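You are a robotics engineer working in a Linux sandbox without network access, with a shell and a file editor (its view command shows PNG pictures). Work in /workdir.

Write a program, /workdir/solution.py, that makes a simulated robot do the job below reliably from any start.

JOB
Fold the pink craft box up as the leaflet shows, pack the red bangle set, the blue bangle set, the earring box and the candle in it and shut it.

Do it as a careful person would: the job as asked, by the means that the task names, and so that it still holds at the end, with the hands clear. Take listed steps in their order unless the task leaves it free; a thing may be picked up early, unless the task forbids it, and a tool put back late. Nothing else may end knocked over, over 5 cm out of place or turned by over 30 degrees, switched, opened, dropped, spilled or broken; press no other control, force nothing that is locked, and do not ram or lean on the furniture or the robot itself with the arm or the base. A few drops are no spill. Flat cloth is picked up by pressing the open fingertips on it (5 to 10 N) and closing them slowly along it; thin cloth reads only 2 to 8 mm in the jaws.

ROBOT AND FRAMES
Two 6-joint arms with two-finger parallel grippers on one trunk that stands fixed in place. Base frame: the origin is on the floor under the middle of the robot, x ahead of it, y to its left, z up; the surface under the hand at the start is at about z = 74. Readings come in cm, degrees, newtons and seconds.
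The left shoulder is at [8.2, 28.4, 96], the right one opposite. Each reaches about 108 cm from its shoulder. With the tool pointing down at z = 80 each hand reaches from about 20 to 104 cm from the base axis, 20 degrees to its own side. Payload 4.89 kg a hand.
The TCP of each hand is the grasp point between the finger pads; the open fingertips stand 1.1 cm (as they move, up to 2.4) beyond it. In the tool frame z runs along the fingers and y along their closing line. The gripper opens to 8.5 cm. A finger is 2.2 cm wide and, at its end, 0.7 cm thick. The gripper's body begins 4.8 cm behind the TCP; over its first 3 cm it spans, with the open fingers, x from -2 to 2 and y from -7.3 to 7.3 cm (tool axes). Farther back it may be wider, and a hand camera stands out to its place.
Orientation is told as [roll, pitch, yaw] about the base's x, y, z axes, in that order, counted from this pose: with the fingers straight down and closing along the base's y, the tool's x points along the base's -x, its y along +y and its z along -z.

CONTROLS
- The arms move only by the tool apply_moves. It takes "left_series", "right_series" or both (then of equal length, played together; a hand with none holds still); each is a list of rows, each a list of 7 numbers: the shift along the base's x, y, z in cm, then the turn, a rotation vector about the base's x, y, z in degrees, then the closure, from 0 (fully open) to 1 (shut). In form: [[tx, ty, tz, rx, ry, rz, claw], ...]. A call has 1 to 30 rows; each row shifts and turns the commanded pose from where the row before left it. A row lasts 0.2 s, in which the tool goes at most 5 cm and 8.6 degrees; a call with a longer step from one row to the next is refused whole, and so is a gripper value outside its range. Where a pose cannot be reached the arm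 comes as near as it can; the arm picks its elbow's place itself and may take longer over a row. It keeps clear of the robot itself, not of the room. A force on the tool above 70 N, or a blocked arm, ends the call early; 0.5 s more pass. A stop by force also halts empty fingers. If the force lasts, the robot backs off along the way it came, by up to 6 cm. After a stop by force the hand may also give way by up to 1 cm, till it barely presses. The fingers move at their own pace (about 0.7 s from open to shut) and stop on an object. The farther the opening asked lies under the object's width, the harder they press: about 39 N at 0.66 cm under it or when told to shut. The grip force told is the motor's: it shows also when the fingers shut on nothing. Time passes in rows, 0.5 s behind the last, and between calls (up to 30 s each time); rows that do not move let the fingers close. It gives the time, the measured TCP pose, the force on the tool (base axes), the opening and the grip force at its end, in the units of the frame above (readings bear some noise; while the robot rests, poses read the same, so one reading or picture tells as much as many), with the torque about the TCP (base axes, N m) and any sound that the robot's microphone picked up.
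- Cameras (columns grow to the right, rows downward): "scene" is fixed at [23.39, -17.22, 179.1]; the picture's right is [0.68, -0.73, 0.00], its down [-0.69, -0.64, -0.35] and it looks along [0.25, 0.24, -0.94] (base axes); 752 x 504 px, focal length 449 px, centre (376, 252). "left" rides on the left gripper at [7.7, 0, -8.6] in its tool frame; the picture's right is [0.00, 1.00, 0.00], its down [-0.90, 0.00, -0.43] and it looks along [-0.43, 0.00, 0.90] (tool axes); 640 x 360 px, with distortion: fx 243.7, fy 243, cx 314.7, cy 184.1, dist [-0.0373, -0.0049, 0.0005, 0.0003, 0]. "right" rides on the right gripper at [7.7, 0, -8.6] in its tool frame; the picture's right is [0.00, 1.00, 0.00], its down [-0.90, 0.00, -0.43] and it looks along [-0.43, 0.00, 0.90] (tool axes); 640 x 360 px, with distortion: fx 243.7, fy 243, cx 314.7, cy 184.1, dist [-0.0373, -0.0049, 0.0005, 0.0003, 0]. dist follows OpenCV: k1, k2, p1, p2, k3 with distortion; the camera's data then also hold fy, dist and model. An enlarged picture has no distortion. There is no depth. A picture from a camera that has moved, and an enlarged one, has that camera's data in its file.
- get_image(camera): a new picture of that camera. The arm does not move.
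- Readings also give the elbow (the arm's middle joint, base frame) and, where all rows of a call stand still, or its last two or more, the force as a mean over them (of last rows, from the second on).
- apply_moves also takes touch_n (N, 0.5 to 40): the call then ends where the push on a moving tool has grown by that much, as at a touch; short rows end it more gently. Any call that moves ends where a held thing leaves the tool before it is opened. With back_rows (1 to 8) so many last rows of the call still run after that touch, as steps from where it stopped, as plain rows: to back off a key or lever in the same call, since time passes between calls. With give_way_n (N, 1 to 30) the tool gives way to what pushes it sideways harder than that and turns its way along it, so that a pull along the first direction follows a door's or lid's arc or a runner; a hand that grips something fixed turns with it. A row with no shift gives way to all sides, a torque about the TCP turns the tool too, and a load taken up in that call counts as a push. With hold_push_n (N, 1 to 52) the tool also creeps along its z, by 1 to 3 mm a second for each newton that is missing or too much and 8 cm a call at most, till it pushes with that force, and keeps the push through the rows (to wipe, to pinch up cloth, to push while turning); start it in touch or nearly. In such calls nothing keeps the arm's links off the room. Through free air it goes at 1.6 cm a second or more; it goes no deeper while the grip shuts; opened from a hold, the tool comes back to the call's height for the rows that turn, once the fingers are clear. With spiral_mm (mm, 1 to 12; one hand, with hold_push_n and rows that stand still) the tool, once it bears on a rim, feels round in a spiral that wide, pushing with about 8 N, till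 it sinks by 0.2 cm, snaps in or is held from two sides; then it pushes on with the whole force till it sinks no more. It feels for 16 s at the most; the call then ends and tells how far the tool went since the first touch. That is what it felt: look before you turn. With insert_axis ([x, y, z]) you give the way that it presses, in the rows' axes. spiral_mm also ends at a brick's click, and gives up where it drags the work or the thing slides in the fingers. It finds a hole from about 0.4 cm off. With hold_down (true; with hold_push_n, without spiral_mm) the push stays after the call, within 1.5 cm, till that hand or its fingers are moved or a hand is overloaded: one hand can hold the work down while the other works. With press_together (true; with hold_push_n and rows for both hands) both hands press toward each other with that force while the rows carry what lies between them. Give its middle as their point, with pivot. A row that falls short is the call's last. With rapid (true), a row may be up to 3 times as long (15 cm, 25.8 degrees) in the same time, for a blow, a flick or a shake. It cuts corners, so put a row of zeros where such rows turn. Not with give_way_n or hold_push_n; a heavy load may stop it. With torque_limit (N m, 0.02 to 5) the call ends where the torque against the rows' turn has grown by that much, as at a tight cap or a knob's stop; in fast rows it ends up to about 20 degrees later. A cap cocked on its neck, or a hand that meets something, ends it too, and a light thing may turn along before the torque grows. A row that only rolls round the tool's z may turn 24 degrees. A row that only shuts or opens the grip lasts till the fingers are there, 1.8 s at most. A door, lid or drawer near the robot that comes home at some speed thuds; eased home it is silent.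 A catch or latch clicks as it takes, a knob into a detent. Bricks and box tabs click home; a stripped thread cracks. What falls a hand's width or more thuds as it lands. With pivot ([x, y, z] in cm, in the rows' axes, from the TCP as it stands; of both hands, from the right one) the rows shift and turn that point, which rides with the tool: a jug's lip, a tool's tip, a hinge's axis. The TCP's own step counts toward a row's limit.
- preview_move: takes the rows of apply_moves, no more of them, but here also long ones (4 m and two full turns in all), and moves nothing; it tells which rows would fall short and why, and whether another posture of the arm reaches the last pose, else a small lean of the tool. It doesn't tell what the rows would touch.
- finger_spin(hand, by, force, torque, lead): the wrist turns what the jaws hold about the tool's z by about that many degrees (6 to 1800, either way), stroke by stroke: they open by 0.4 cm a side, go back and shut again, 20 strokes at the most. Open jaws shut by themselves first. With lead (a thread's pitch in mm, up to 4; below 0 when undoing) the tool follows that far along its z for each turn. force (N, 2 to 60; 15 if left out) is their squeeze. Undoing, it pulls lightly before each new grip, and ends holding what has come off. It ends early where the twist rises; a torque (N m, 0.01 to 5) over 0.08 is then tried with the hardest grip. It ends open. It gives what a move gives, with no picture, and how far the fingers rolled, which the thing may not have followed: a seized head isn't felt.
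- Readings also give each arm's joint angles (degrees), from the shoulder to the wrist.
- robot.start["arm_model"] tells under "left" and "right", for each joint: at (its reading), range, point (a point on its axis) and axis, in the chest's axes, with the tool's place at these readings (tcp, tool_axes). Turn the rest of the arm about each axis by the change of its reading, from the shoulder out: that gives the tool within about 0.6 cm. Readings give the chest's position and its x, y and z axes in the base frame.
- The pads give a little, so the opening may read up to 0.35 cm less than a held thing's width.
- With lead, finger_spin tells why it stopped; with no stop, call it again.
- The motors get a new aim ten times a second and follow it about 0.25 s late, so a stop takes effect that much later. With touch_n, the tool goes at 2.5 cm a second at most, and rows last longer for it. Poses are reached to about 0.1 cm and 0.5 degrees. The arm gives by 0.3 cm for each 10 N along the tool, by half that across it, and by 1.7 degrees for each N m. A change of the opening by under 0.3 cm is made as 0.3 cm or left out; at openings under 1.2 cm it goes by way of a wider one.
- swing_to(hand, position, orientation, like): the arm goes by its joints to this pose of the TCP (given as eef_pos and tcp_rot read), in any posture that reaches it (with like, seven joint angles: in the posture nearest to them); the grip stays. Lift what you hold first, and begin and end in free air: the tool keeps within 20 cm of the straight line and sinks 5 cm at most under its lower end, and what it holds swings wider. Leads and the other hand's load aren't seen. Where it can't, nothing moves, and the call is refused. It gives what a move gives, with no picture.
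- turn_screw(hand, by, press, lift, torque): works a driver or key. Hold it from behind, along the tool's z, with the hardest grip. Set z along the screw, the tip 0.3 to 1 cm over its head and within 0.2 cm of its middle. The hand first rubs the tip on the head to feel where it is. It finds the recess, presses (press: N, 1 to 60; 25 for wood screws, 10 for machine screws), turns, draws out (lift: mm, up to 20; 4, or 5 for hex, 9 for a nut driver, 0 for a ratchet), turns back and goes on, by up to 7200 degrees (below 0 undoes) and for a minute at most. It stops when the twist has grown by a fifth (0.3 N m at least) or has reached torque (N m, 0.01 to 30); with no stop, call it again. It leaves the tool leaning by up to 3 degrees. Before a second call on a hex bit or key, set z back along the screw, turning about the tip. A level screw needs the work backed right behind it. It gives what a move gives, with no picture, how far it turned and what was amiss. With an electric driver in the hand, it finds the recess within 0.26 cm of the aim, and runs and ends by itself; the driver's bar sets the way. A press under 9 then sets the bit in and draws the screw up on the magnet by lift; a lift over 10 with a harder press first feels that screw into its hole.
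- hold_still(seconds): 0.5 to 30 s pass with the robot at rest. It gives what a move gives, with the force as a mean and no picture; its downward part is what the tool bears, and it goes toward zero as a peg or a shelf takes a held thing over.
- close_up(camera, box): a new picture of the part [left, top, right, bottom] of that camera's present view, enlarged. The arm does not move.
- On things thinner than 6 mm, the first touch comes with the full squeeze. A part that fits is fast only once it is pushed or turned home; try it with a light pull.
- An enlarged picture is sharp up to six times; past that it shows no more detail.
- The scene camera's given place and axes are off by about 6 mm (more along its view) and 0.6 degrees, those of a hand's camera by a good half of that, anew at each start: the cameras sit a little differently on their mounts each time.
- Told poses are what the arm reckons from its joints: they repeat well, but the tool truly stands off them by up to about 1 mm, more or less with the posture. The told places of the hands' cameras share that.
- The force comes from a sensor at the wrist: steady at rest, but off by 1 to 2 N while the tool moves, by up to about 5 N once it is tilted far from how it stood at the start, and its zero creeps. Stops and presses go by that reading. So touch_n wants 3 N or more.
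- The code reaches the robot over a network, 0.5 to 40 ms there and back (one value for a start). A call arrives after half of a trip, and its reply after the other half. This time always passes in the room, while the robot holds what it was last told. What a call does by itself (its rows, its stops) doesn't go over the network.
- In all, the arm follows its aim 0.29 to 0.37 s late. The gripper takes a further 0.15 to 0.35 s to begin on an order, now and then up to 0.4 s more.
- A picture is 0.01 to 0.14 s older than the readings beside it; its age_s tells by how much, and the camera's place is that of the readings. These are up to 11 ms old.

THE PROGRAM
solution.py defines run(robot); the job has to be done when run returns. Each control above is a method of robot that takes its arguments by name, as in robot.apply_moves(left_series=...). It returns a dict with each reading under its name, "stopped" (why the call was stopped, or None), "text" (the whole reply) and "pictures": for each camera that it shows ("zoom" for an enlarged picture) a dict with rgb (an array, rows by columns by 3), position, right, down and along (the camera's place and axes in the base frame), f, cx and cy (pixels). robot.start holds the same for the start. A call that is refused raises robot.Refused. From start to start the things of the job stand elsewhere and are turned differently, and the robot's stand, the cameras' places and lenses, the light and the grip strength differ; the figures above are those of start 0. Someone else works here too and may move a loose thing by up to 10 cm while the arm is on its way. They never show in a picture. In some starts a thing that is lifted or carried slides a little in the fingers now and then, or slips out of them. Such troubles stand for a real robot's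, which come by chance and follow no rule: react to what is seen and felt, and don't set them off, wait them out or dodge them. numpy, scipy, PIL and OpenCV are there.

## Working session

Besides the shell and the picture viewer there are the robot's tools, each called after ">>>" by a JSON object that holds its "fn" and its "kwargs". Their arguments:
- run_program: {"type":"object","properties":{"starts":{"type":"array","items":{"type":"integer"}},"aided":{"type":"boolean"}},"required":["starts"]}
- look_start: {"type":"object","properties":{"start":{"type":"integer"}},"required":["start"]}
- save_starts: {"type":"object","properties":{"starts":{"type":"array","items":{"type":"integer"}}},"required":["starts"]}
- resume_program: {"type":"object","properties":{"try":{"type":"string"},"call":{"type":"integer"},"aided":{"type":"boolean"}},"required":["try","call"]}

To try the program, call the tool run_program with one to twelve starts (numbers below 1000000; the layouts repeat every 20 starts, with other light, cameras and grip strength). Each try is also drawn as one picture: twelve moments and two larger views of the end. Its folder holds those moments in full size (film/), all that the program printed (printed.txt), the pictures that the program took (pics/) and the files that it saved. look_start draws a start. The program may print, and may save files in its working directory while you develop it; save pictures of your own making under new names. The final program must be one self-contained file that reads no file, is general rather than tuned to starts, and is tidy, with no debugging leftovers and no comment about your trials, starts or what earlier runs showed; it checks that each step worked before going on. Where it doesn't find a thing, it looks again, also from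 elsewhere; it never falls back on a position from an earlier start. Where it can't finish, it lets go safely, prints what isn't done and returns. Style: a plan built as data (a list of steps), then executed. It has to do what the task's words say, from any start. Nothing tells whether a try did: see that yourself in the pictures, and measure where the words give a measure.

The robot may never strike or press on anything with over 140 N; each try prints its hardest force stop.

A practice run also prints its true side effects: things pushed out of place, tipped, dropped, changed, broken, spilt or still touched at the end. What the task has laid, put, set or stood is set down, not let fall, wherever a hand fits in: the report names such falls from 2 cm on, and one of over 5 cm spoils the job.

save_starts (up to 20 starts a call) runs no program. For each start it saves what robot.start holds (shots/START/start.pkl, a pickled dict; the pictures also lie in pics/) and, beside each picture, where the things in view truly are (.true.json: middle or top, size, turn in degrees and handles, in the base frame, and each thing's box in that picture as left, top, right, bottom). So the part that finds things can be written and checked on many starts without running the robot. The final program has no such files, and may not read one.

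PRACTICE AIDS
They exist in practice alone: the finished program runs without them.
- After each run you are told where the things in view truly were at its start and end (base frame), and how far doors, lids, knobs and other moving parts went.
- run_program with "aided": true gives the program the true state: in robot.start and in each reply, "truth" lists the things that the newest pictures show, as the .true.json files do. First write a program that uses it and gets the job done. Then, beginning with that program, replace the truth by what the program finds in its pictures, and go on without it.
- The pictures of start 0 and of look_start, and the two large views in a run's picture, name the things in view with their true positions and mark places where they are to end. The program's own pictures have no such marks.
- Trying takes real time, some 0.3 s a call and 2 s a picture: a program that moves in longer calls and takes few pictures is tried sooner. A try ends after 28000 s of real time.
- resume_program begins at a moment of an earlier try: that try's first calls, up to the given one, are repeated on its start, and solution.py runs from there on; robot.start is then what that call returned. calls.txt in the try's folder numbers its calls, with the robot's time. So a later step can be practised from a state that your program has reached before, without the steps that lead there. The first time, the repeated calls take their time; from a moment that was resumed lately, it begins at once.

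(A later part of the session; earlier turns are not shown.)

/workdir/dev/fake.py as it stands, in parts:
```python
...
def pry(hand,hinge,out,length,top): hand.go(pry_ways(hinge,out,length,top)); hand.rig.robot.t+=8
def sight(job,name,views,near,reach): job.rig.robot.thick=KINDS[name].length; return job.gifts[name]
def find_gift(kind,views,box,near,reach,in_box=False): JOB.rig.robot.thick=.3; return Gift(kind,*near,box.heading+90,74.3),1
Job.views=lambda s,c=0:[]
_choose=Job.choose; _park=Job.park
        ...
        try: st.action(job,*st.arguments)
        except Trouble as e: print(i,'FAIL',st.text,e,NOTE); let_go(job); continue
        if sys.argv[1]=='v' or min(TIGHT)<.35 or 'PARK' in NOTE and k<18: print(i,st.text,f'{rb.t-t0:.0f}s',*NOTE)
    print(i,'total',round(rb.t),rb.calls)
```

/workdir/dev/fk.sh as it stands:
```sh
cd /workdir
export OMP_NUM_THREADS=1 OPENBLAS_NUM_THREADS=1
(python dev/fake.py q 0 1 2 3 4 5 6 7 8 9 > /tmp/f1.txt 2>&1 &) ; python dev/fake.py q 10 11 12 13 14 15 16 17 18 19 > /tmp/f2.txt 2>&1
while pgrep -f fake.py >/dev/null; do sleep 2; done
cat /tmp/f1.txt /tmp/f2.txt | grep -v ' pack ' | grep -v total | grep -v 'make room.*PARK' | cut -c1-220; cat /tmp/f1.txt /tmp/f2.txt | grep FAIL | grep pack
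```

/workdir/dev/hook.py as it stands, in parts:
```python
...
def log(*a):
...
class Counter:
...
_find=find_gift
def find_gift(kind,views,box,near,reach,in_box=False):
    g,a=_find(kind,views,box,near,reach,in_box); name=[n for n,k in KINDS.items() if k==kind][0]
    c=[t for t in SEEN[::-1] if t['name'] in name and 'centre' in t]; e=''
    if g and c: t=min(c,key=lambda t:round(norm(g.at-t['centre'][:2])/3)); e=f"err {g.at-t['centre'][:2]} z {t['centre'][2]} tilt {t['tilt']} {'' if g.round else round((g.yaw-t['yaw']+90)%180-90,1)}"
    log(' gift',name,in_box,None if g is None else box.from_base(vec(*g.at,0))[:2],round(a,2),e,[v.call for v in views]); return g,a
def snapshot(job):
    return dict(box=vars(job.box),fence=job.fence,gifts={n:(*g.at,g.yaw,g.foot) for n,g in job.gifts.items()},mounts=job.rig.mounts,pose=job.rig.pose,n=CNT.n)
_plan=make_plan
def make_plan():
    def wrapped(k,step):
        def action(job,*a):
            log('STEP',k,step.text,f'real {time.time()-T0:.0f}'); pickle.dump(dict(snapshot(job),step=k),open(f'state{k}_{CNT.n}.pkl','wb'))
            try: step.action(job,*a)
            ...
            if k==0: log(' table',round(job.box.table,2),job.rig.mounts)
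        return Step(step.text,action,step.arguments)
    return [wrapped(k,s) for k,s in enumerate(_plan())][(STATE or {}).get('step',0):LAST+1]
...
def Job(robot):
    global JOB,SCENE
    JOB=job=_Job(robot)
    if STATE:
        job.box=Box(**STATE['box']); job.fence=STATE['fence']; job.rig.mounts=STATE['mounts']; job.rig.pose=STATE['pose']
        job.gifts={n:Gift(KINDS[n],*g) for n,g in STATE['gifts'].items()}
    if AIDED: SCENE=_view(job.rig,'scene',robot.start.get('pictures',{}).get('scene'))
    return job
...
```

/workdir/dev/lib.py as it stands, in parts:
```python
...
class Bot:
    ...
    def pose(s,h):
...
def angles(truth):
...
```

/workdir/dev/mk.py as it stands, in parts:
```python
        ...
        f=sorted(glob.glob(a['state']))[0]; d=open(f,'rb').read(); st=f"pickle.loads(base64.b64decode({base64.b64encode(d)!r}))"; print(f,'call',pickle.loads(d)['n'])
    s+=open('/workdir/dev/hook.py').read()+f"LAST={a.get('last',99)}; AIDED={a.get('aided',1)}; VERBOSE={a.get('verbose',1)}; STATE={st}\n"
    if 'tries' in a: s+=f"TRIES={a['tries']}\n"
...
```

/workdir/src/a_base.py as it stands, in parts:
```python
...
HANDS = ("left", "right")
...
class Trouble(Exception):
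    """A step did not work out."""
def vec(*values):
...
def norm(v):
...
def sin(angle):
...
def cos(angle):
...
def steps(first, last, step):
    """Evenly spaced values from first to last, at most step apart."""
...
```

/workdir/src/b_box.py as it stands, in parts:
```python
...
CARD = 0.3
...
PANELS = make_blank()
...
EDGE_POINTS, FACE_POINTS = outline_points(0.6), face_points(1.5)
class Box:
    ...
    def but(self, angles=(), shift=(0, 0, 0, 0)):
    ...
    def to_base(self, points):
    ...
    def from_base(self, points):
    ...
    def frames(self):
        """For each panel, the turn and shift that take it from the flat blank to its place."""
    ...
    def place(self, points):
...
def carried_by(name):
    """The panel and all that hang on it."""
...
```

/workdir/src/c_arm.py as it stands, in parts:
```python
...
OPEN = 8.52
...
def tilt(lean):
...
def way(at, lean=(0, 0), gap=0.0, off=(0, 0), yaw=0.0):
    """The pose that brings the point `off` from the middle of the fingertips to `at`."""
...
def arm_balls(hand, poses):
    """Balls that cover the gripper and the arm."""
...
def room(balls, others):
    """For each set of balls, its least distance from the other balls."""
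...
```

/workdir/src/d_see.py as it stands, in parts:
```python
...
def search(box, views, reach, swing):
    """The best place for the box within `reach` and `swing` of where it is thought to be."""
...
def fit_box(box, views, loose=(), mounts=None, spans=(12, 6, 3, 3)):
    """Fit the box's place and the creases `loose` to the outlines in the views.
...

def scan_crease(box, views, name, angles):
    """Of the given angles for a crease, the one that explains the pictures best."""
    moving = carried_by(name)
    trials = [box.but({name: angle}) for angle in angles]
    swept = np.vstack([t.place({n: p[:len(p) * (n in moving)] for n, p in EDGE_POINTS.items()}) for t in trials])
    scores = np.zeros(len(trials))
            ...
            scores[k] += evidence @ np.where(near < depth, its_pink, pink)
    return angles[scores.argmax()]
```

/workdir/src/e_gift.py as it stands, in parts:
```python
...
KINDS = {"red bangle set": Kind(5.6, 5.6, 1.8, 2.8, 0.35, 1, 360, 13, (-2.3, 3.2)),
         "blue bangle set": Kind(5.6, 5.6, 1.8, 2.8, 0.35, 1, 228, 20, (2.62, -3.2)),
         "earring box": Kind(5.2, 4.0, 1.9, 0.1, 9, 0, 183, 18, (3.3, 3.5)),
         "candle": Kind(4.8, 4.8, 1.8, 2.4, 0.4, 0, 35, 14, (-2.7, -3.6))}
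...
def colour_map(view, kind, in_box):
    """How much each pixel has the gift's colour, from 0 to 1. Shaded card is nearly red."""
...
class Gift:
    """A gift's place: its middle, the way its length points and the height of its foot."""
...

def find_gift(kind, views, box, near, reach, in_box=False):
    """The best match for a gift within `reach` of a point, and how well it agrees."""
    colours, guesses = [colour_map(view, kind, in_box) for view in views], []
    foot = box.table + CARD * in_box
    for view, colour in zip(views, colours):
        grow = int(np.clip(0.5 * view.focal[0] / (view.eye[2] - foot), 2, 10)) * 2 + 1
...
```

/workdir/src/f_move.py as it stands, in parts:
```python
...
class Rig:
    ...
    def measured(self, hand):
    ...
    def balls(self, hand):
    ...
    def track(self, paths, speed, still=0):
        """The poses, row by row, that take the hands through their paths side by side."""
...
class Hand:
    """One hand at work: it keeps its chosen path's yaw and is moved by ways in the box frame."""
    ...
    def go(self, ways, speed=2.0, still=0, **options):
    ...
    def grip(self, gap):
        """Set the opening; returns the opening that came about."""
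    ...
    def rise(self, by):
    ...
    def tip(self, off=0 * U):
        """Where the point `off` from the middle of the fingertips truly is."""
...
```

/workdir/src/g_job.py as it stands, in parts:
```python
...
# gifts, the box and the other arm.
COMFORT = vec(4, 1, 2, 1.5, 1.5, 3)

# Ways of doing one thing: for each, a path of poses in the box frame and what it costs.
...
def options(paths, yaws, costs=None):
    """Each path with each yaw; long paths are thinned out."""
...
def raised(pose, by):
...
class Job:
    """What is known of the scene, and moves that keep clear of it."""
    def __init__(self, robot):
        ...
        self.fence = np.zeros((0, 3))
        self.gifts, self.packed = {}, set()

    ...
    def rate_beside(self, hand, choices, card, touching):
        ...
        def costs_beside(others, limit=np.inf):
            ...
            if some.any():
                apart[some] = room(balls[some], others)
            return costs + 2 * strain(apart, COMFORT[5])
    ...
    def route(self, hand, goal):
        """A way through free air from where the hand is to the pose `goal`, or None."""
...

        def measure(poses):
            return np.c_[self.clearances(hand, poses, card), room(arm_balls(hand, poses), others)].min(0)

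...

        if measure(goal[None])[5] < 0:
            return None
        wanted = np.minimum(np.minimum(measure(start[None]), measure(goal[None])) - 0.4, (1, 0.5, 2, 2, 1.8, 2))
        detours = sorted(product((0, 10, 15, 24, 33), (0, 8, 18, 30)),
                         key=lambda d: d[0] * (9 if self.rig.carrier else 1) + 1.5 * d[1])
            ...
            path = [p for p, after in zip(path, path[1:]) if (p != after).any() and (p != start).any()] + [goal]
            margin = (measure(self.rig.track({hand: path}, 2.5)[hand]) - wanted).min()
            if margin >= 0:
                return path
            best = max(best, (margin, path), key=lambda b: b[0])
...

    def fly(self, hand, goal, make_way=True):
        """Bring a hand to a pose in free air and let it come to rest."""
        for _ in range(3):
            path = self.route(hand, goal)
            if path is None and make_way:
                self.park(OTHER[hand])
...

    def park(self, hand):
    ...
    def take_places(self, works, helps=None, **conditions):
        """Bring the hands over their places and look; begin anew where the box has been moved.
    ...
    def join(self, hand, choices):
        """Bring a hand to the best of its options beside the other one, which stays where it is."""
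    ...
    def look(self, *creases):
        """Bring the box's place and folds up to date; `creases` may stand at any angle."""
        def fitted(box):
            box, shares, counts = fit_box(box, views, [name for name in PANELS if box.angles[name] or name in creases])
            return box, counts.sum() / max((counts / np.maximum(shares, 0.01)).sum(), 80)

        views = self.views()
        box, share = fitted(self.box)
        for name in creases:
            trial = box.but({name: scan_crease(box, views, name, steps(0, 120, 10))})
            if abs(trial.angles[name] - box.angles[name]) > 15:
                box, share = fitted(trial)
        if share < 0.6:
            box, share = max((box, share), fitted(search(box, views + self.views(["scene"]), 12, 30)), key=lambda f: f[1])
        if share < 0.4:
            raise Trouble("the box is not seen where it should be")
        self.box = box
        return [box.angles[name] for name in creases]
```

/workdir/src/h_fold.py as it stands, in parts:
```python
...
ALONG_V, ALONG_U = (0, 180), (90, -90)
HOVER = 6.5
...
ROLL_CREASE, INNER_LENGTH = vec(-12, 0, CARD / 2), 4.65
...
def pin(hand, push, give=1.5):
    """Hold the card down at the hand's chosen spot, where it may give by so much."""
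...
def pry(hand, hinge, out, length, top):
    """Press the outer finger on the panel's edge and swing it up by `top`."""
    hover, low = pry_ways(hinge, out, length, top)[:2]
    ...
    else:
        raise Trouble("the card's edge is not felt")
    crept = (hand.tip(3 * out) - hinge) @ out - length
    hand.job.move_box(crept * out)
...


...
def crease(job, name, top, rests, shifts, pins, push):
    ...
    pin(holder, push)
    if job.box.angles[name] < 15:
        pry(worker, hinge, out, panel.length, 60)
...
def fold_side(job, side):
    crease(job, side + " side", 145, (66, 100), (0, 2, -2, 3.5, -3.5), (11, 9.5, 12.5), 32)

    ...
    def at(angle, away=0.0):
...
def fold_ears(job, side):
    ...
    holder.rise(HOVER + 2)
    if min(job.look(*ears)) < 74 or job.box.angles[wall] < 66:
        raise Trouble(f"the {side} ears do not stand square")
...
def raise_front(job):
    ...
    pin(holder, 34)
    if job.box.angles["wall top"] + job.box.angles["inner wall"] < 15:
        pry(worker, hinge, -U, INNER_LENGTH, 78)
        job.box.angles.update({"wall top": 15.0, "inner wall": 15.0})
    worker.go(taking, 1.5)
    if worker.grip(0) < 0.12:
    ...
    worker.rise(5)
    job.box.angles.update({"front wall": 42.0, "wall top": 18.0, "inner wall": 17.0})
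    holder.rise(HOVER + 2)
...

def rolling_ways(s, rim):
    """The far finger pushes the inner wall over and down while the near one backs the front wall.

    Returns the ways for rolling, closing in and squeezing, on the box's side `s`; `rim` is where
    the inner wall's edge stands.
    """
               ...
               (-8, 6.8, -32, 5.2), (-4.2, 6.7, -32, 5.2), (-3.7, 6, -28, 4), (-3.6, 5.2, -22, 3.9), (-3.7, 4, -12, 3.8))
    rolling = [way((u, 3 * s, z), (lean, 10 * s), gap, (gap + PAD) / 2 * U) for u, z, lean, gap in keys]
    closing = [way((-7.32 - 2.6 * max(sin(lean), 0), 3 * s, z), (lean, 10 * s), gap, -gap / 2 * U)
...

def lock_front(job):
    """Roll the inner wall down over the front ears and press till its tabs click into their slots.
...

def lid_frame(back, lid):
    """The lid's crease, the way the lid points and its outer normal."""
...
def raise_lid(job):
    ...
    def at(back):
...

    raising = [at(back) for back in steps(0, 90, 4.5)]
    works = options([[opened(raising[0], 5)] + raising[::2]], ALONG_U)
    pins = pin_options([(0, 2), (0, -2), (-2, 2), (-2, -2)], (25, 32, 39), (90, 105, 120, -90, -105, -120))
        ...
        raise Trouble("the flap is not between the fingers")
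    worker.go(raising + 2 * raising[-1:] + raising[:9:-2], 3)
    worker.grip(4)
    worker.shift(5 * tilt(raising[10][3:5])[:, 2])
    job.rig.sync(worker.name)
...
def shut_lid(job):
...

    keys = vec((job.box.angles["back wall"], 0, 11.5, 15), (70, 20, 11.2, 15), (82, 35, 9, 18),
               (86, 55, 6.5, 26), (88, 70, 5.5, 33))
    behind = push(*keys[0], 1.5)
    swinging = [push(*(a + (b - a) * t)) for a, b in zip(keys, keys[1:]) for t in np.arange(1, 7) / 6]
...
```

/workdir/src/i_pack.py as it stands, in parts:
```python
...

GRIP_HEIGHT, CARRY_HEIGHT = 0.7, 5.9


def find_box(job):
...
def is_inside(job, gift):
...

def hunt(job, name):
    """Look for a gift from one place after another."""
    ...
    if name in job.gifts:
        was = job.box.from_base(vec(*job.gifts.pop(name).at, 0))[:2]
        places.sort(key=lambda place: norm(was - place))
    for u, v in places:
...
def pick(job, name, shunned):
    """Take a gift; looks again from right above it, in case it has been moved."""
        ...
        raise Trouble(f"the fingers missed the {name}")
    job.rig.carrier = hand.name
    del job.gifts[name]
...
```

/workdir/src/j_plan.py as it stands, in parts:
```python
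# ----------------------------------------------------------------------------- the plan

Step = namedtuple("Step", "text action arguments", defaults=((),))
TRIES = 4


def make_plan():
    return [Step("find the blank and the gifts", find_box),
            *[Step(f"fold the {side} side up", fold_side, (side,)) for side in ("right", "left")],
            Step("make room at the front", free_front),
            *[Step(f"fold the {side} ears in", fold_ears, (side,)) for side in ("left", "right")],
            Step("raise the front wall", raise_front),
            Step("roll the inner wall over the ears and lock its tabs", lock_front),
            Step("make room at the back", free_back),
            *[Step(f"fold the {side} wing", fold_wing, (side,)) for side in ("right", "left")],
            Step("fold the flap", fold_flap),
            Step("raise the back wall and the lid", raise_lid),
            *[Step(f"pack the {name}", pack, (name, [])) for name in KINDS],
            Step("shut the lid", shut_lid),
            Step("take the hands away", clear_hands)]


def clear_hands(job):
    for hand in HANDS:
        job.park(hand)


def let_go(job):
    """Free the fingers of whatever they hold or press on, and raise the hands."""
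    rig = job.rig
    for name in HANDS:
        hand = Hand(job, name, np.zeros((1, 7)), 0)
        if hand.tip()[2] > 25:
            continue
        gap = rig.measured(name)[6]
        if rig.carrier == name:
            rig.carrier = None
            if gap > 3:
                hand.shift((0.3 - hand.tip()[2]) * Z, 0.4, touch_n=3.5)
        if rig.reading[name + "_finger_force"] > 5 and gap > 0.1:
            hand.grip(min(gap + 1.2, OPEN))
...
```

```bash
cd /workdir && ls pics | head -30; ls runs/002_start0/pics runs/003_start0/pics | head -30; ls /tmp/*.png | head -40
```

```text
all.png
leaf.png
m.png
rect.png
runs/002_start0/pics:
000_left.json
000_left.png
000_right.json
000_right.png
000_scene.json
000_scene.png
001_zoom.json
001_zoom.png
002_zoom.json
002_zoom.png
003_zoom.json
003_zoom.png
004_zoom.json
004_zoom.png
005_zoom.json
005_zoom.png
006_zoom.json
006_zoom.png

runs/003_start0/pics:
000_left.json
000_left.png
000_right.json
000_right.png
000_scene.json
000_scene.png
002_scene.json
002_scene.png
003_zoom.json
/tmp/m.png
/tmp/z.png
```

View /workdir/pics/leaf.png

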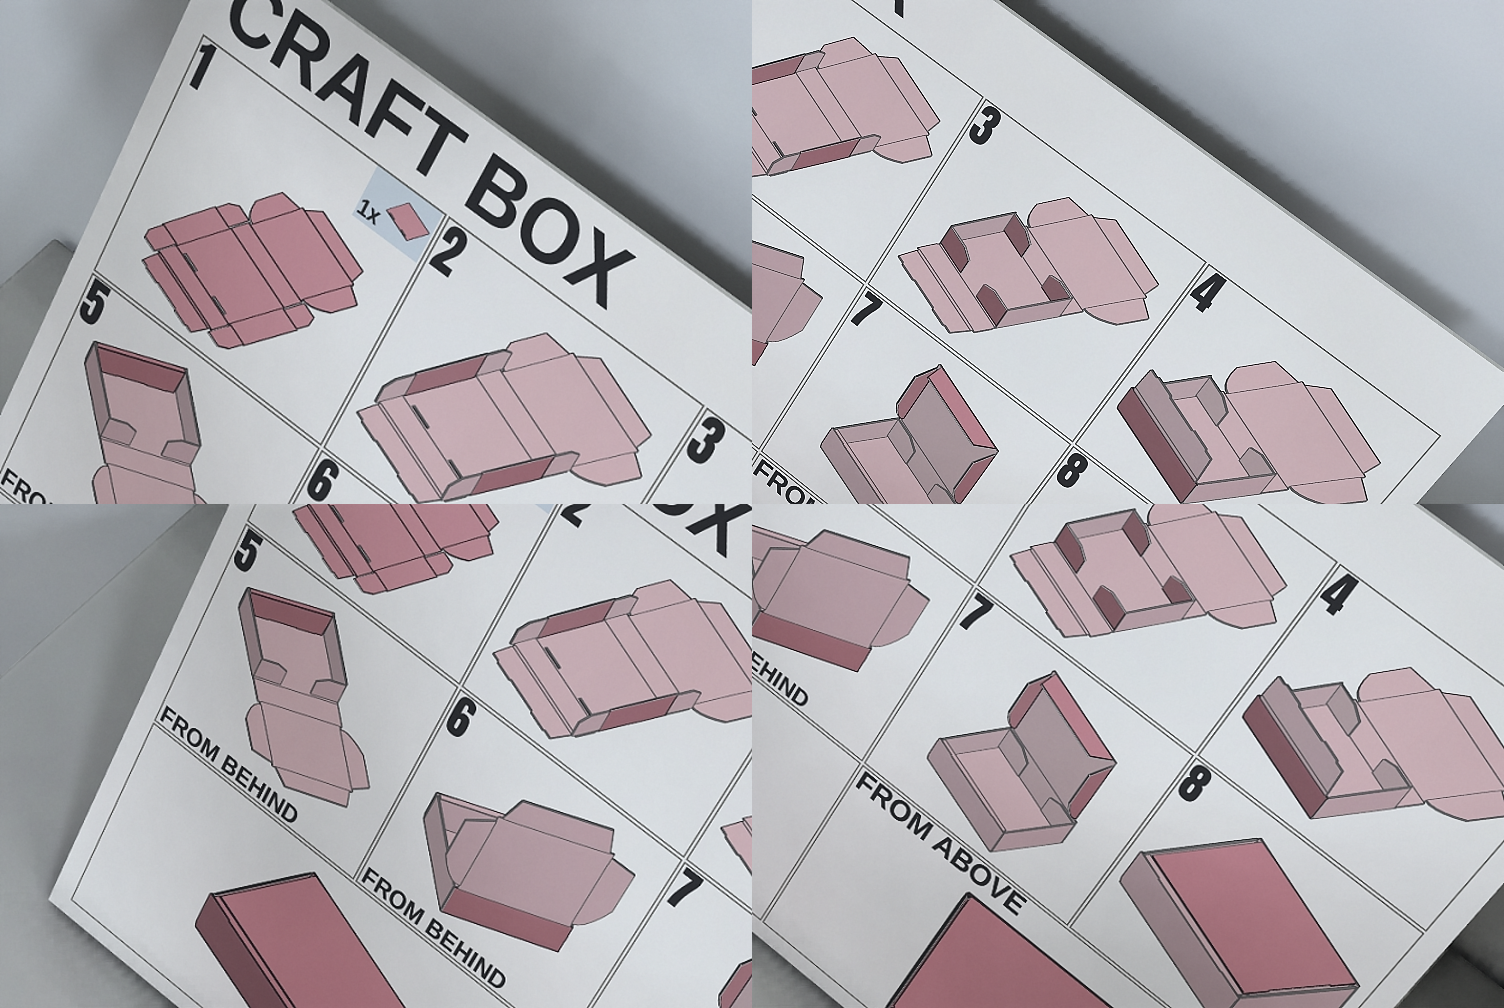

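```bash
cd /workdir && cp -r src src_v1 && python - <<'E'
def sub(p,*pairs):
    s=open(p).read()
    for a,b in pairs:
        assert s.count(a)==1,(p,a,s.count(a)); s=s.replace(a,b)
    open(p,'w').write(s)
# ---- planning
sub('src/g_job.py',
("COMFORT = vec(4, 1, 2, 1.5, 1.5, 3)\n","COMFORT = vec(4, 1, 2, 1.5, 1.5, 2.3)\nARM_GAP = 0.8\n"),
("self.gifts, self.packed = {}, set()","self.gifts, self.locked = {}, {}"),
("apart[some] = room(balls[some], others)","apart[some] = room(balls[some], others) - ARM_GAP"),
("room(arm_balls(hand, poses), others)].min(0)","room(arm_balls(hand, poses), others) - ARM_GAP].min(0)"),
('''        if measure(goal[None])[5] < 0:
            return None
        wanted = np.minimum(np.minimum(measure(start[None]), measure(goal[None])) - 0.4, (1, 0.5, 2, 2, 1.8, 2))
''','''        first, last = measure(start[None]), measure(goal[None])
        if last[5] < 0:
            return None
        wanted = np.minimum(np.minimum(first, last) - 0.4, (1, 0.5, 2, 2, 1.8, 1.5))
'''),
('''            margin = (measure(self.rig.track({hand: path}, 2.5)[hand]) - wanted).min()
            if margin >= 0:
''','''            least = measure(self.rig.track({hand: path}, 2.5)[hand])
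            margin = (least - wanted).min()
            if least[5] < min(first[5], 0) - 0.1:
                continue
            if margin >= 0:
'''),
('''        for _ in range(3):
            path = self.route(hand, goal)
            if path is None and make_way:''','''        for attempt in range(3):
            path = self.route(hand, goal)
            if make_way and (path is None or attempt == 2):'''),
('''        def fitted(box):
            box, shares, counts = fit_box(box, views, [name for name in PANELS if box.angles[name] or name in creases])
            return box, counts.sum() / max((counts / np.maximum(shares, 0.01)).sum(), 80)

        views = self.views()
        box, share = fitted(self.box)
        for name in creases:
            trial = box.but({name: scan_crease(box, views, name, steps(0, 120, 10))})
            if abs(trial.angles[name] - box.angles[name]) > 15:
                box, share = fitted(trial)
        if share < 0.6:
            box, share = max((box, share), fitted(search(box, views + self.views(["scene"]), 12, 30)), key=lambda f: f[1])
''','''        def fitted(box):
            loose = [name for name in PANELS if name in creases or box.angles[name] and name not in self.locked]
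            box, shares, counts = fit_box(box, views, loose)
            return box, counts.sum() / max((counts / np.maximum(shares, 0.01)).sum(), 80)

        views = self.views()
        box, share = fitted(self.box.but(self.locked))
        for name in creases:
            folding = scan_crease(box, views, name)
            if norm(box.but(folding).place(EDGE_POINTS) - box.place(EDGE_POINTS)).max() > 1.2:
                box, share = fitted(box.but(folding))
        if share < 0.6:
            elsewhere = fitted(search(box, views + self.views(["scene"]), 12, 30))
            box, share = max((box, share), elsewhere, key=lambda fit: fit[1])
'''))
sub('src/d_see.py',
('''def scan_crease(box, views, name, angles):
    """Of the given angles for a crease, the one that explains the pictures best."""
    moving = carried_by(name)
    trials = [box.but({name: angle}) for angle in angles]
''','''def foldings(name):
    """The ways in which a crease may stand, with the creases next to it that move along."""
    if name == "front wall":
        curls = ((0, 0), (8, 27), (20, 50), (30, 72), (50, 90), (90, 90))
        return [{name: a, "wall top": top, "inner wall": inner}
                for a, (top, inner) in product((0, 15, 30, 42, 55, 72, 90), curls) if a > 50 or top < 40]
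    if name == "lid":
        return [{"back wall": back, name: a} for back, a in product(steps(30, 90, 12), steps(0, 90, 10))]
    return [{name: a} for a in steps(0, 90 if name == "back wall" else 120, 10)]


def scan_crease(box, views, name):
    """The folding of a crease that explains the pictures best."""
    ways = foldings(name)
    moving = carried_by(next(iter(ways[0])))
    trials = [box.but(folding) for folding in ways]
'''),
("    return angles[scores.argmax()]","    return ways[scores.argmax()] if scores.any() else {}"))
# ---- folding
sub('src/h_fold.py',
('''    """Press the outer finger on the panel's edge and swing it up by `top`."""''','''    """Press the outer finger on the panel's edge and swing it up by `top`, unless it is up already."""'''),
('''        raise Trouble("the card's edge is not felt")
''','''        hand.go([low, hover], 1.0)
        return
'''),
("    if job.box.angles[name] < 15:","    if job.box.angles[name] < 40:"),
("145, (66, 100)","145, (62, 100)"),
("min(job.look(*ears)) < 74 or job.box.angles[wall] < 66","min(job.look(*ears)) < 72 or job.box.angles[wall] < 60"),
('''    if job.box.angles["wall top"] + job.box.angles["inner wall"] < 15:
        pry(worker, hinge, -U, INNER_LENGTH, 78)
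        job.box.angles.update({"wall top": 15.0, "inner wall": 15.0})
''','''    pry(worker, hinge, -U, INNER_LENGTH, 78)
'''),
('''{"front wall": 42.0, "wall top": 18.0, "inner wall": 17.0}''','''{"front wall": 42.0, "wall top": 8.0, "inner wall": 26.0}'''),
)
s=open('src/h_fold.py').read()
a=s.index('def lock_front'); b=s.index('def lid_frame')
s=s[:a]+'''def press_tabs(job, worker, presser, squeezing):
    """The pinch keeps the tabs over their slots and drags them down while the presser bears on the wall."""
    def clicked():
        return job.rig.heard.count("click") > 1

    for _ in range(3):
        pin(presser, 46)
        for _ in range(4):
            if not clicked():
                worker.shift(-0.4 * Z, 0.2, still=2)
        worker.grip(1.5)
        presser.rise(3)
        if clicked():
            return True
        worker.go([np.r_[squeezing[:6], 1.5], squeezing], still=5)
    return False


def lock_front(job):
    """Roll the inner wall down over the front ears and press till its tabs click into their slots.

    The second hand first holds the sides upright by the back ears, then presses on the wall.
    """
    axes, shift = job.box.frames()["inner wall"]
    rim = job.box.from_base(axes @ vec(-16.7, 0, 0) + shift)
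    places = vec((3, 10), (-3, -10), (4, 0), (-4, 0))
    works = options([np.vstack(rolling_ways(*place, rim)) for place in places], ALONG_U, (0, 0, 1, 1))
    leans = vec(8, 16, 24)
    holds = options([[way((6.9, 0, z), lean * U, OPEN) for z in (9.5, 4.7)] for lean in leans], ALONG_V, leans / 16)
    slants = [(s * v, lean * vec(cos(towards), s * sin(towards)), lean / 25 + cos(towards))
              for s, v, lean, towards in product((1, -1), (4.5, 6), (18, 25, 32), (90, 60, 30))]
    presses = options([[way((-6.6, v, z), lean) for z in (8, 5.8)] for v, lean, _ in slants],
                      ALONG_U + ALONG_V, [cost for _, _, cost in slants])
    worker, helper = job.take_places(works, holds, later=presses, both_touch=True)
    rolling, closing, squeezing = rolling_ways(*places[worker.choice % len(places)], rim)
    pin(helper, 18, give=3)
    if rim[2] > 2:
        worker.go(rolling[:2])
        worker.go(rolling[2:5], 1.0, still=1)
        worker.go(rolling[5:], 0.35)
    else:
        worker.go([raised(closing[0], 8), raised(closing[0], 3)])
    job.box.angles.update({"front wall": 90.0, "wall top": 70.0, "inner wall": 110.0})
    worker.go(closing, 0.3, still=2)
    worker.go(squeezing[:1], 0.3, still=5)
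    worker.go(np.linspace(*squeezing, 5), still=2)
    if job.rig.measured(worker.name)[6] > 1.5:
        raise Trouble("the inner wall does not come down")
    helper.rise(HOVER + 1)
    helper = job.join(helper.name, presses)
    clicked = press_tabs(job, worker, helper, squeezing[1])
    helper.rise(4)
    worker.grip(2.5)
    worker.rise(8)
    square = dict.fromkeys(["front wall", "wall top", "inner wall", *carried_by("left side")[:2],
                            *carried_by("right side")[:2]], 90.0)
    job.box.angles.update(square)
    if job.look("front wall")[0] < 80 or not clicked:
        raise Trouble("the tabs did not click home")
    job.locked = square


'''+s[b:]
s=s.replace('''def rolling_ways(s, rim):''','def rolling_ways(v, slant, rim):').replace('''    Returns the ways for rolling, closing in and squeezing, on the box's side `s`; `rim` is where
    the inner wall's edge stands.''','''    Returns the ways for rolling, closing in and squeezing, at `v` and leaning that way by `slant`;
    `rim` is where the inner wall's edge stands.''').replace("3 * s, z), (lean, 10 * s)","v, z), (lean, slant)")
s=s.replace('''    raising = [at(back) for back in steps(0, 90, 4.5)]
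''','''    raising = [at(back) for back in np.linspace(job.box.angles["back wall"], 90, 21)]
''').replace('''raising + 2 * raising[-1:] + raising[:9:-2], 3)''','''raising + 2 * raising[-1:] + [at(back) for back in steps(90, 45, 9)], 3)''').replace("tilt(raising[10][3:5])","tilt(at(45)[3:5])")
s=s.replace('''    keys = vec((job.box.angles["back wall"], 0, 11.5, 15), (70, 20, 11.2, 15), (82, 35, 9, 18),
               (86, 55, 6.5, 26), (88, 70, 5.5, 33))
''','''    keys = vec((35, 0, 11.5, 15), (70, 20, 11.2, 15), (82, 35, 9, 18), (86, 55, 6.5, 26), (88, 70, 5.5, 33))
    now = np.minimum([job.box.angles["back wall"], job.box.angles["lid"]], (86, 66))
    passed = keys[:, :2].sum(1) < now.sum() + 5
    keys = np.vstack([np.r_[now, keys[max(passed.sum() - 1, 0), 2:]], keys[1:][~passed[1:]]])
''')
open('src/h_fold.py','w').write(s)
E
grep -n "3 \* s" src/h_fold.py
```

```text
140:    beside = at(-8, 1 + 3 * sin(90 - wall - lean))
```

```bash
cd /workdir && grep " gift" runs/036_start5/log.txt | cut -c1-140; ls runs/036_start18/pics | tail -42 | tr '\n' ' '; cat dev/mont.py
```

```text
[0 0s] STEP 0 find the blank and the gifts real 0
[21 32s]  gift red bangle set False [-13.09  21.08] 0.66 err [-0.12  0.18] z 74.9 tilt 0  [2, 4, 7, 9, 14, 17, 19, 21]
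[21 32s]  gift blue bangle set False [  6.06 -23.26] 0.68 err [ 0.07 -0.19] z 74.9 tilt 0  [2, 4, 7, 9, 14, 17, 19, 21]
[21 32s]  gift earring box False [18.59 20.31] 0.94 err [0.15 0.24] z 74.9 tilt 0 -0.6 [2, 4, 7, 9, 14, 17, 19, 21]
[21 32s]  gift candle False [ -5.26 -23.43] 0.76 err [-0.03 -0.01] z 74.9 tilt 0  [2, 4, 7, 9, 14, 17, 19, 21]
[238 411s]  gift red bangle set False [-9.39 22.62] 0.63 err [0.03 0.05] z 74.9 tilt 0  [238]
[251 431s]  gift red bangle set True [-2.4   3.36] 0.68 err [-0.01  0.16] z 75.2 tilt 0  [251]
[253 435s]  gift blue bangle set False [  8.47 -21.8 ] 0.73 err [0.05 0.05] z 74.9 tilt 0  [253]
[267 457s]  gift blue bangle set True [ 2.74 -3.26] 0.5 err [0.11 0.02] z 75.2 tilt 0  [267]
[269 459s]  gift earring box False [21.94 21.05] 0.92 err [ 0.11 -0.03] z 74.9 tilt 0 -0.2 [269]
[283 481s]  gift earring box True [3.23 3.66] 0.91 err [ 0.12 -0.01] z 75.2 tilt 0 -0.7 [283]
[285 483s]  gift candle False [ -2.73 -21.97] 0.73 err [-0.02  0.07] z 74.9 tilt 0  [285]
[299 505s]  gift candle True [-2.74 -3.62] 0.6 err [-0.05  0.03] z 75.2 tilt 0  [299]
301_right.json 301_right.png 307_left.json 307_left.png 308_right.json 308_right.png 309_zoom.json 309_zoom.png 315_right.json 315_right.png 317_left.json 317_left.png 324_left.json 324_left.png 325_right.json 325_right.png 326_zoom.json 326_zoom.png 332_left.json 332_left.png 334_right.json 334_right.png 341_left.json 341_left.png 342_right.json 342_right.png 343_zoom.json 343_zoom.png 349_right.json 349_right.png 352_left.json 352_left.png 353_right.json 353_right.png 354_zoom.json 354_zoom.png 366_left.json 366_left.png 367_right.json 367_right.png 368_zoom.json 368_zoom.png import sys,cv2,numpy as np
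out=sys.argv[1]; n=int(sys.argv[2]); w=int(sys.argv[3]); fs=sys.argv[4:]
ims=[]
for f in fs:
    im=cv2.imread(f); s=w/im.shape[1]; im=cv2.resize(im,(w,int(im.shape[0]*s)),interpolation=cv2.INTER_AREA if s<1 else cv2.INTER_CUBIC)
    cv2.putText(im,f.split('/')[-1][:-4],(4,16),0,.55,(0,0,0),3);cv2.putText(im,f.split('/')[-1][:-4],(4,16),0,.55,(0,255,255),1); ims.append(im)
rows=[]
for i in range(0,len(ims),n):
    r=ims[i:i+n]; h=max(x.shape[0] for x in r)
    r=[np.pad(x,((0,h-x.shape[0]),(0,0),(0,0))) for x in r]+[np.zeros((h,w,3),np.uint8)]*(n-len(r))
    rows.append(np.hstack(r))
cv2.imwrite(out,np.vstack(rows))
```

```bash
cd /workdir && P=runs/036_start18/pics; python dev/mont.py /tmp/m.png 2 640 $P/308_right.png $P/315_right.png $P/342_right.png $P/349_right.png
```

```text
(no output)
```

View /tmp/m.png

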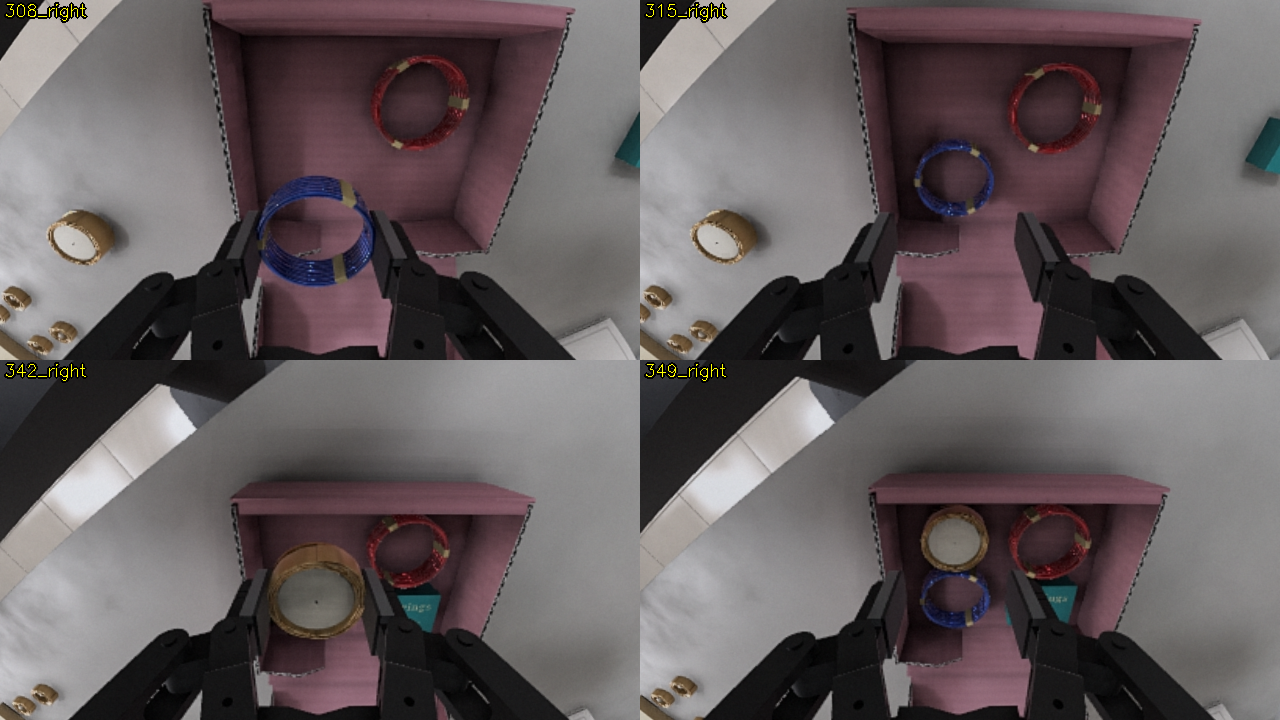

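```bash
cd /workdir && python - <<'E'
def sub(p,*pairs):
    s=open(p).read()
    for a,b in pairs:
        assert s.count(a)==1,(p,a,s.count(a)); s=s.replace(a,b)
    open(p,'w').write(s)
sub('src/e_gift.py',
('''def find_gift(kind, views, box, near, reach, in_box=False):
    """The best match for a gift within `reach` of a point, and how well it agrees."""
    colours, guesses = [colour_map(view, kind, in_box) for view in views], []
    foot = box.table + CARD * in_box
''','''def find_gift(kind, views, box, near, reach, height=0.0):
    """The best match for a gift within `reach` of a point, at a height over the table, and how well it agrees."""
    colours, guesses = [colour_map(view, kind, height > 0) for view in views], []
    foot = box.table + height
'''))
sub('src/g_job.py',("self.gifts, self.locked = {}, {}","self.gifts, self.locked, self.taken_from = {}, {}, None"))
s=open('src/i_pack.py').read()
a=s.index('def sight('); b=s.index('def hunt(')
s=s[:a]+'''def is_packed(job, gift):
    return norm(job.box.from_base(vec(*gift.at, 0))[:2] - gift.kind.spot) < 0.8


def sight(job, name, views, near, reach):
    """The gift as these views show it, on the table or in the box, or None."""
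    for height, needed in ((0, 0.45), (CARD, 0.35)):
        gift, agreement = find_gift(KINDS[name], views, job.box, near, reach, height)
        if agreement > needed and is_inside(job, gift) == (height > 0):
            return gift
    return None


'''+s[b:]
a=s.index('    job.rig.carrier = hand.name')
s=s[:a]+'''    job.rig.carrier, job.taken_from = hand.name, job.rig.pose[hand.name]
    del job.gifts[name]
    hand.rise(CARRY_HEIGHT + job.box.table - gift.foot)


def slippage(job, hand, kind):
    """How far the gift has slid in the fingers, in the box's axes."""
    middle = job.rig.measured(hand.name)
    if middle[6] < HELD:
        raise Trouble("it slipped out of the fingers")
    gift, agreement = find_gift(kind, job.views([hand.name]), job.box, middle[:2], 6, hand.tip()[2] - GRIP_HEIGHT)
    slid = (job.box.from_base(vec(*gift.at, 0)) - job.box.from_base(middle[:3]))[0] if agreement > 0.35 else 0
    return slid * U * (0.2 < abs(slid) < 2.5)


def pack(job, name, shunned):
    """Set a gift down on its spot in the box."""
    kind = KINDS[name]
    if not job.rig.carrier:
        pick(job, name, shunned)

    def at(u, height):
        return np.r_[way((u, kind.spot[1], height + GRIP_HEIGHT), gap=kind.length)[:6], 0]

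    wide_of = kind.spot[0] * 1.15
    path = vec(at(wide_of, CARRY_HEIGHT), at(wide_of, CARD + 0.8), at(kind.spot[0], CARD + 0.6), at(kind.spot[0], -0.4))
    hand, = job.take_places(options([path[:1]], ALONG_V), hands=[job.rig.carrier])
    path[:, :3] -= slippage(job, hand, kind)
    hand.go(path[:1])
    touched = hand.go(path[1:], 0.4, touch_n=3.5)
    if not touched or hand.tip()[2] > CARD + GRIP_HEIGHT + 1.4:
        raise Trouble("it does not come down on the floor of the box")
    job.rig.carrier = None
    hand.grip(kind.length + 0.6)
    hand.rise(HOVER)
    job.gifts[name] = (sight(job, name, job.views([hand.name]), job.box.to_base((*kind.spot, 0))[:2], 12)
                       or hunt(job, name))
    if not is_packed(job, job.gifts[name]):
        raise Trouble("it does not lie in its place")


def confirm(job, name, shunned):
    """Pack a gift anew unless it still lies in its place."""
    if not job.rig.carrier:
        job.gifts[name] = hunt(job, name)
    if job.rig.carrier or not is_packed(job, job.gifts[name]):
        pack(job, name, shunned)


'''
s=s.replace("GRIP_HEIGHT, CARRY_HEIGHT = 0.7, 5.9\n","GRIP_HEIGHT, CARRY_HEIGHT = 0.7, 5.9\nHELD = 3.0\n")
s=s.replace('''        was = job.box.from_base(vec(*job.gifts.pop(name).at, 0))[:2]
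''','''        was = job.box.from_base(vec(*job.gifts[name].at, 0))[:2]
''')
open('src/i_pack.py','w').write(s)
open('src/j_plan.py','w').write('''# ----------------------------------------------------------------------------- the plan

# A step's `creases` are those that may stand anyhow after it has gone wrong.
Step = namedtuple("Step", "text action arguments creases", defaults=((), ()))
TRIES = 5


def make_plan():
    return [Step("find the blank and the gifts", find_box),
            *[Step(f"fold the {side} side up", fold_side, (side,), [side + " side"]) for side in ("right", "left")],
            Step("make room at the front", free_front),
            *[Step(f"fold the {side} ears in", fold_ears, (side,), carried_by(side + " side")) for side in HANDS],
            Step("raise the front wall", raise_front, (), ["front wall"]),
            Step("roll the inner wall over and lock its tabs", lock_front, (), ["front wall"]),
            Step("make room at the back", free_back),
            *[Step(f"fold the {side} wing", fold_wing, (side,), [side + " wing"]) for side in ("right", "left")],
            Step("fold the flap", fold_flap, (), ["flap"]),
            Step("raise the back wall and the lid", raise_lid, (), ["back wall", "flap"]),
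            *[Step(f"pack the {name}", pack, (name, [])) for name in KINDS],
            *[Step(f"see that the {name} is still in", confirm, (name, [])) for name in KINDS],
            Step("shut the lid", shut_lid, (), ["lid", "flap"]),
            Step("take the hands away", clear_hands)]


def clear_hands(job):
    for hand in HANDS:
        job.park(hand)


def let_go(job, name):
    """Free a hand of the card that it holds or presses on, and raise it. A gift stays in it."""
    rig, hand = job.rig, Hand(job, name, np.zeros((1, 7)), 0)
    if rig.carrier == name:
        rig.reading.update(rig.robot.hold_still(seconds=1))
    gap = rig.measured(name)[6]
    if rig.carrier == name and gap < HELD:
        rig.carrier = None
    if rig.carrier != name and rig.reading[name + "_finger_force"] > 5 and gap > 0.1:
        hand.grip(min(gap + 1.0, OPEN))
    if hand.tip()[2] < 25:
        hand.rise(max(9 - hand.tip()[2], 3))


def look_again(job, creases):
    """See how the box stands and where the gifts near the hands lie."""
    if len(job.fence):
        job.look(*creases)
        views = job.views()
        for name, gift in job.gifts.items():
            job.gifts[name] = sight(job, name, views, gift.at, 14) or gift


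def put_back(job):
    """Set a gift that is still held down where it was taken from."""
    name = job.rig.carrier
    if name:
        hand = Hand(job, name, np.zeros((1, 7)), 0)
        job.fly(name, raised(job.taken_from, CARRY_HEIGHT))
        hand.shift(-(CARRY_HEIGHT + 1) * Z, 0.4, touch_n=3.5)
        job.rig.carrier = None
        let_go(job, name)


def attempt(job, text, action, *arguments):
    """Returns whether the action worked."""
    try:
        action(job, *arguments)
        return True
    except (Trouble, job.rig.robot.Refused) as trouble:
        print(f"{text}: {trouble}")
        return False


def carry_out(job, step):
    for _ in range(TRIES):
        if attempt(job, step.text, step.action, *step.arguments):
            return True
        for hand in HANDS:
            attempt(job, "let go", let_go, hand)
        attempt(job, "look again", look_again, step.creases)
    return False


def run(robot):
    job, plan = Job(robot), make_plan()
    for number, step in enumerate(plan):
        if not carry_out(job, step):
            attempt(job, "put the gift back", put_back)
            print("Not done: " + "; ".join(left.text for left in plan[number:]))
            return
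    print("The box is folded, packed and shut.")
''')
sub('dev/hook.py',
("def find_gift(kind,views,box,near,reach,in_box=False):\n    g,a=_find(kind,views,box,near,reach,in_box)","def find_gift(kind,views,box,near,reach,in_box=0.):\n    g,a=_find(kind,views,box,near,reach,in_box)"),
("log(' gift',name,in_box,","log(' gift',name,round(in_box,1),"),
("return Step(step.text,action,step.arguments)","return step._replace(action=action)"),
("pose=job.rig.pose,n=CNT.n)","pose=job.rig.pose,n=CNT.n,locked=job.locked,heard=job.rig.heard,carrier=job.rig.carrier,taken=job.taken_from)"),
("job.rig.pose=STATE['pose']\n","job.rig.pose=STATE['pose']\n        job.locked=STATE.get('locked',{}); job.rig.heard=STATE.get('heard',''); job.rig.carrier=STATE.get('carrier'); job.taken_from=STATE.get('taken')\n"))
sub('dev/fake.py',("def find_gift(kind,views,box,near,reach,in_box=False): JOB.rig.robot.thick=.3; return Gift(kind,*near,box.heading+90,74.3),1","def slippage(*a): return 0*U"),
("def sight(job,name,views,near,reach): job.rig.robot.thick=KINDS[name].length; return job.gifts[name]","def sight(job,name,views,near,reach):\n    job.rig.robot.thick=KINDS[name].length if name in job.gifts else .3; return job.gifts.get(name) or Gift(KINDS[name],*near,job.box.heading+90,74.3)"),
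("let_go(job); continue","[let_go(job,h) for h in HANDS]; continue"),("and k<18","and k<22"))
E
time bash dev/fk.sh
```

```text
0 see that the red bangle set is still in 4s l [  0.   0.   0.   0. -45.] cl [9. 9. 9. 9. 9.] ap 99.0 0.0s PARK
2 see that the red bangle set is still in 5s l [0. 0. 0. 0. 0.] cl [9. 9. 9. 9. 9.] ap 99.0 0.0s PARK
3 roll the inner wall over and lock its tabs 38s r [-16.7  -3.3 -15.  -10.   90. ] l [ 7.3  0.  24.   0.   0. ] cl [9.  0.5 9.  9.  2. ] ap 2.8 0.1s PARK JOIN l [  6.7   0.   18.  -90. ] ap 4.3
3 see that the red bangle set is still in 5s l [0. 0. 0. 0. 0.] cl [9. 9. 9. 9. 9.] ap 99.0 0.0s PARK
7 roll the inner wall over and lock its tabs 38s r [-16.7  -3.3 -15.  -10.   90. ] l [ 7.3  0.  24.   0.   0. ] cl [9.  0.9 9.  9.  2. ] ap 2.8 0.2s PARK JOIN l [  6.7   0.   18.  -90. ] ap 4.3
7 raise the back wall and the lid 26s l [ 28.   0.  20.   0. -90.] r [ -2.7   0.7 -19.5 -33.8   0. ] cl [9.  2.1 5.1 9.  1.2] ap 1.3 0.3s PARK
7 see that the red bangle set is still in 5s l [  0.   0.   0.   0. -45.] cl [9. 9. 9. 9. 9.] ap 99.0 0.0s PARK
8 see that the red bangle set is still in 5s l [  0.   0.   0.   0. -45.] cl [9. 9. 9. 9. 9.] ap 99.0 0.0s PARK
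10 see that the red bangle set is still in 4s r [0. 0. 0. 0. 0.] cl [9. 9. 9. 9. 9.] ap 99.0 0.0s PARK
10 FAIL see that the candle is still in no free way for the left hand ['r [-14. -16.   0.   0.   0.] cl [9. 9. 9. 9. 9.] ap 99.0 0.0s', 'l [-11.1 -21.1   0.    0.    0. ] cl [9.  6.1 9.  9.  7.3] ap 99.0 0.1s', 'PARK']
14 roll the inner wall over and lock its tabs 35s l [-16.7  -3.3 -15.  -10.   90. ] r [  7.2   0.   16.    0.  180. ] cl [0.7 5.8 9.  6.  2. ] ap 3.3 0.1s JOIN r [  7.3   0.   32.  180. ] ap 4.0
14 see that the red bangle set is still in 5s l [0. 0. 0. 0. 0.] cl [9. 9. 9. 9. 9.] ap 99.0 0.0s PARK
15 roll the inner wall over and lock its tabs 36s l [-16.7   3.3 -15.   10.  -90. ] r [  7.   0.   8.   0. 180.] cl [3.5 7.7 9.  9.  2. ] ap 3.7 0.2s PARK JOIN r [ -6.7   0.  -18.   90. ] ap 4.3
15 see that the red bangle set is still in 5s l [  0.   0.   0.   0. -45.] cl [9. 9. 9. 9. 9.] ap 99.0 0.0s PARK
16 roll the inner wall over and lock its tabs 32s l [-16.7   3.3 -15.   10.  -90. ] r [  7.   0.   8.   0. 180.] cl [0.7 8.9 9.  9.  2. ] ap 3.7 0.2s JOIN r [ -6.7   0.  -18.   90. ] ap 4.3
16 see that the red bangle set is still in 5s l [0. 0. 0. 0. 0.] cl [9. 9. 9. 9. 9.] ap 99.0 0.0s PARK
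18 roll the inner wall over and lock its tabs 38s r [-16.7  -3.3 -15.  -10.   90. ] l [ 7.3  0.  24.   0.   0. ] cl [9.  0.3 9.  9.  2. ] ap 2.5 0.1s PARK JOIN l [  6.7   0.   18.  -90. ] ap 4.3
Traceback (most recent call last):
  File "/workdir/dev/fake.py", line 64, in <module>
    try: st.action(job,*st.arguments)
         ~~~~~~~~~^^^^^^^^^^^^^^^^^^^
  File "<string>", line 1513, in pack
  File "<string>", line 918, in take_places
  File "<string>", line 909, in arrive
  File "<string>", line 891, in fly
Trouble: no free way for the right hand

During handling of the above exception, another exception occurred:

Traceback (most recent call last):
  File "/workdir/dev/fake.py", line 65, in <module>
    except Trouble as e: print(i,'FAIL',st.text,e,NOTE); [let_go(job,h) for h in HANDS]; continue
                                                          ~~~~~~^^^^^^^
  File "<string>", line 1569, in let_go
AttributeError: 'Fake' object has no attribute 'hold_still'
10 FAIL pack the candle no free way for the left hand ['l [-11.1 -21.1   0.    0.    0. ] cl [9.  6.1 9.  9.  7.3] ap 99.0 0.1s', 'PARK']
18 FAIL pack the red bangle set no free way for the right hand ['r [-16.5  13.2   0.    0.   30. ] cl [9.  3.3 9.  9.  4.9] ap 99.0 0.1s', 'PARK', 'r [-2.6  3.2  0.   0.   0. ] cl [9. 9. 9. 9. 2.] ap 99.0 0.0s', 'PARK']
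real	1m46.846s
user	0m50.835s
sys	0m37.098s
```

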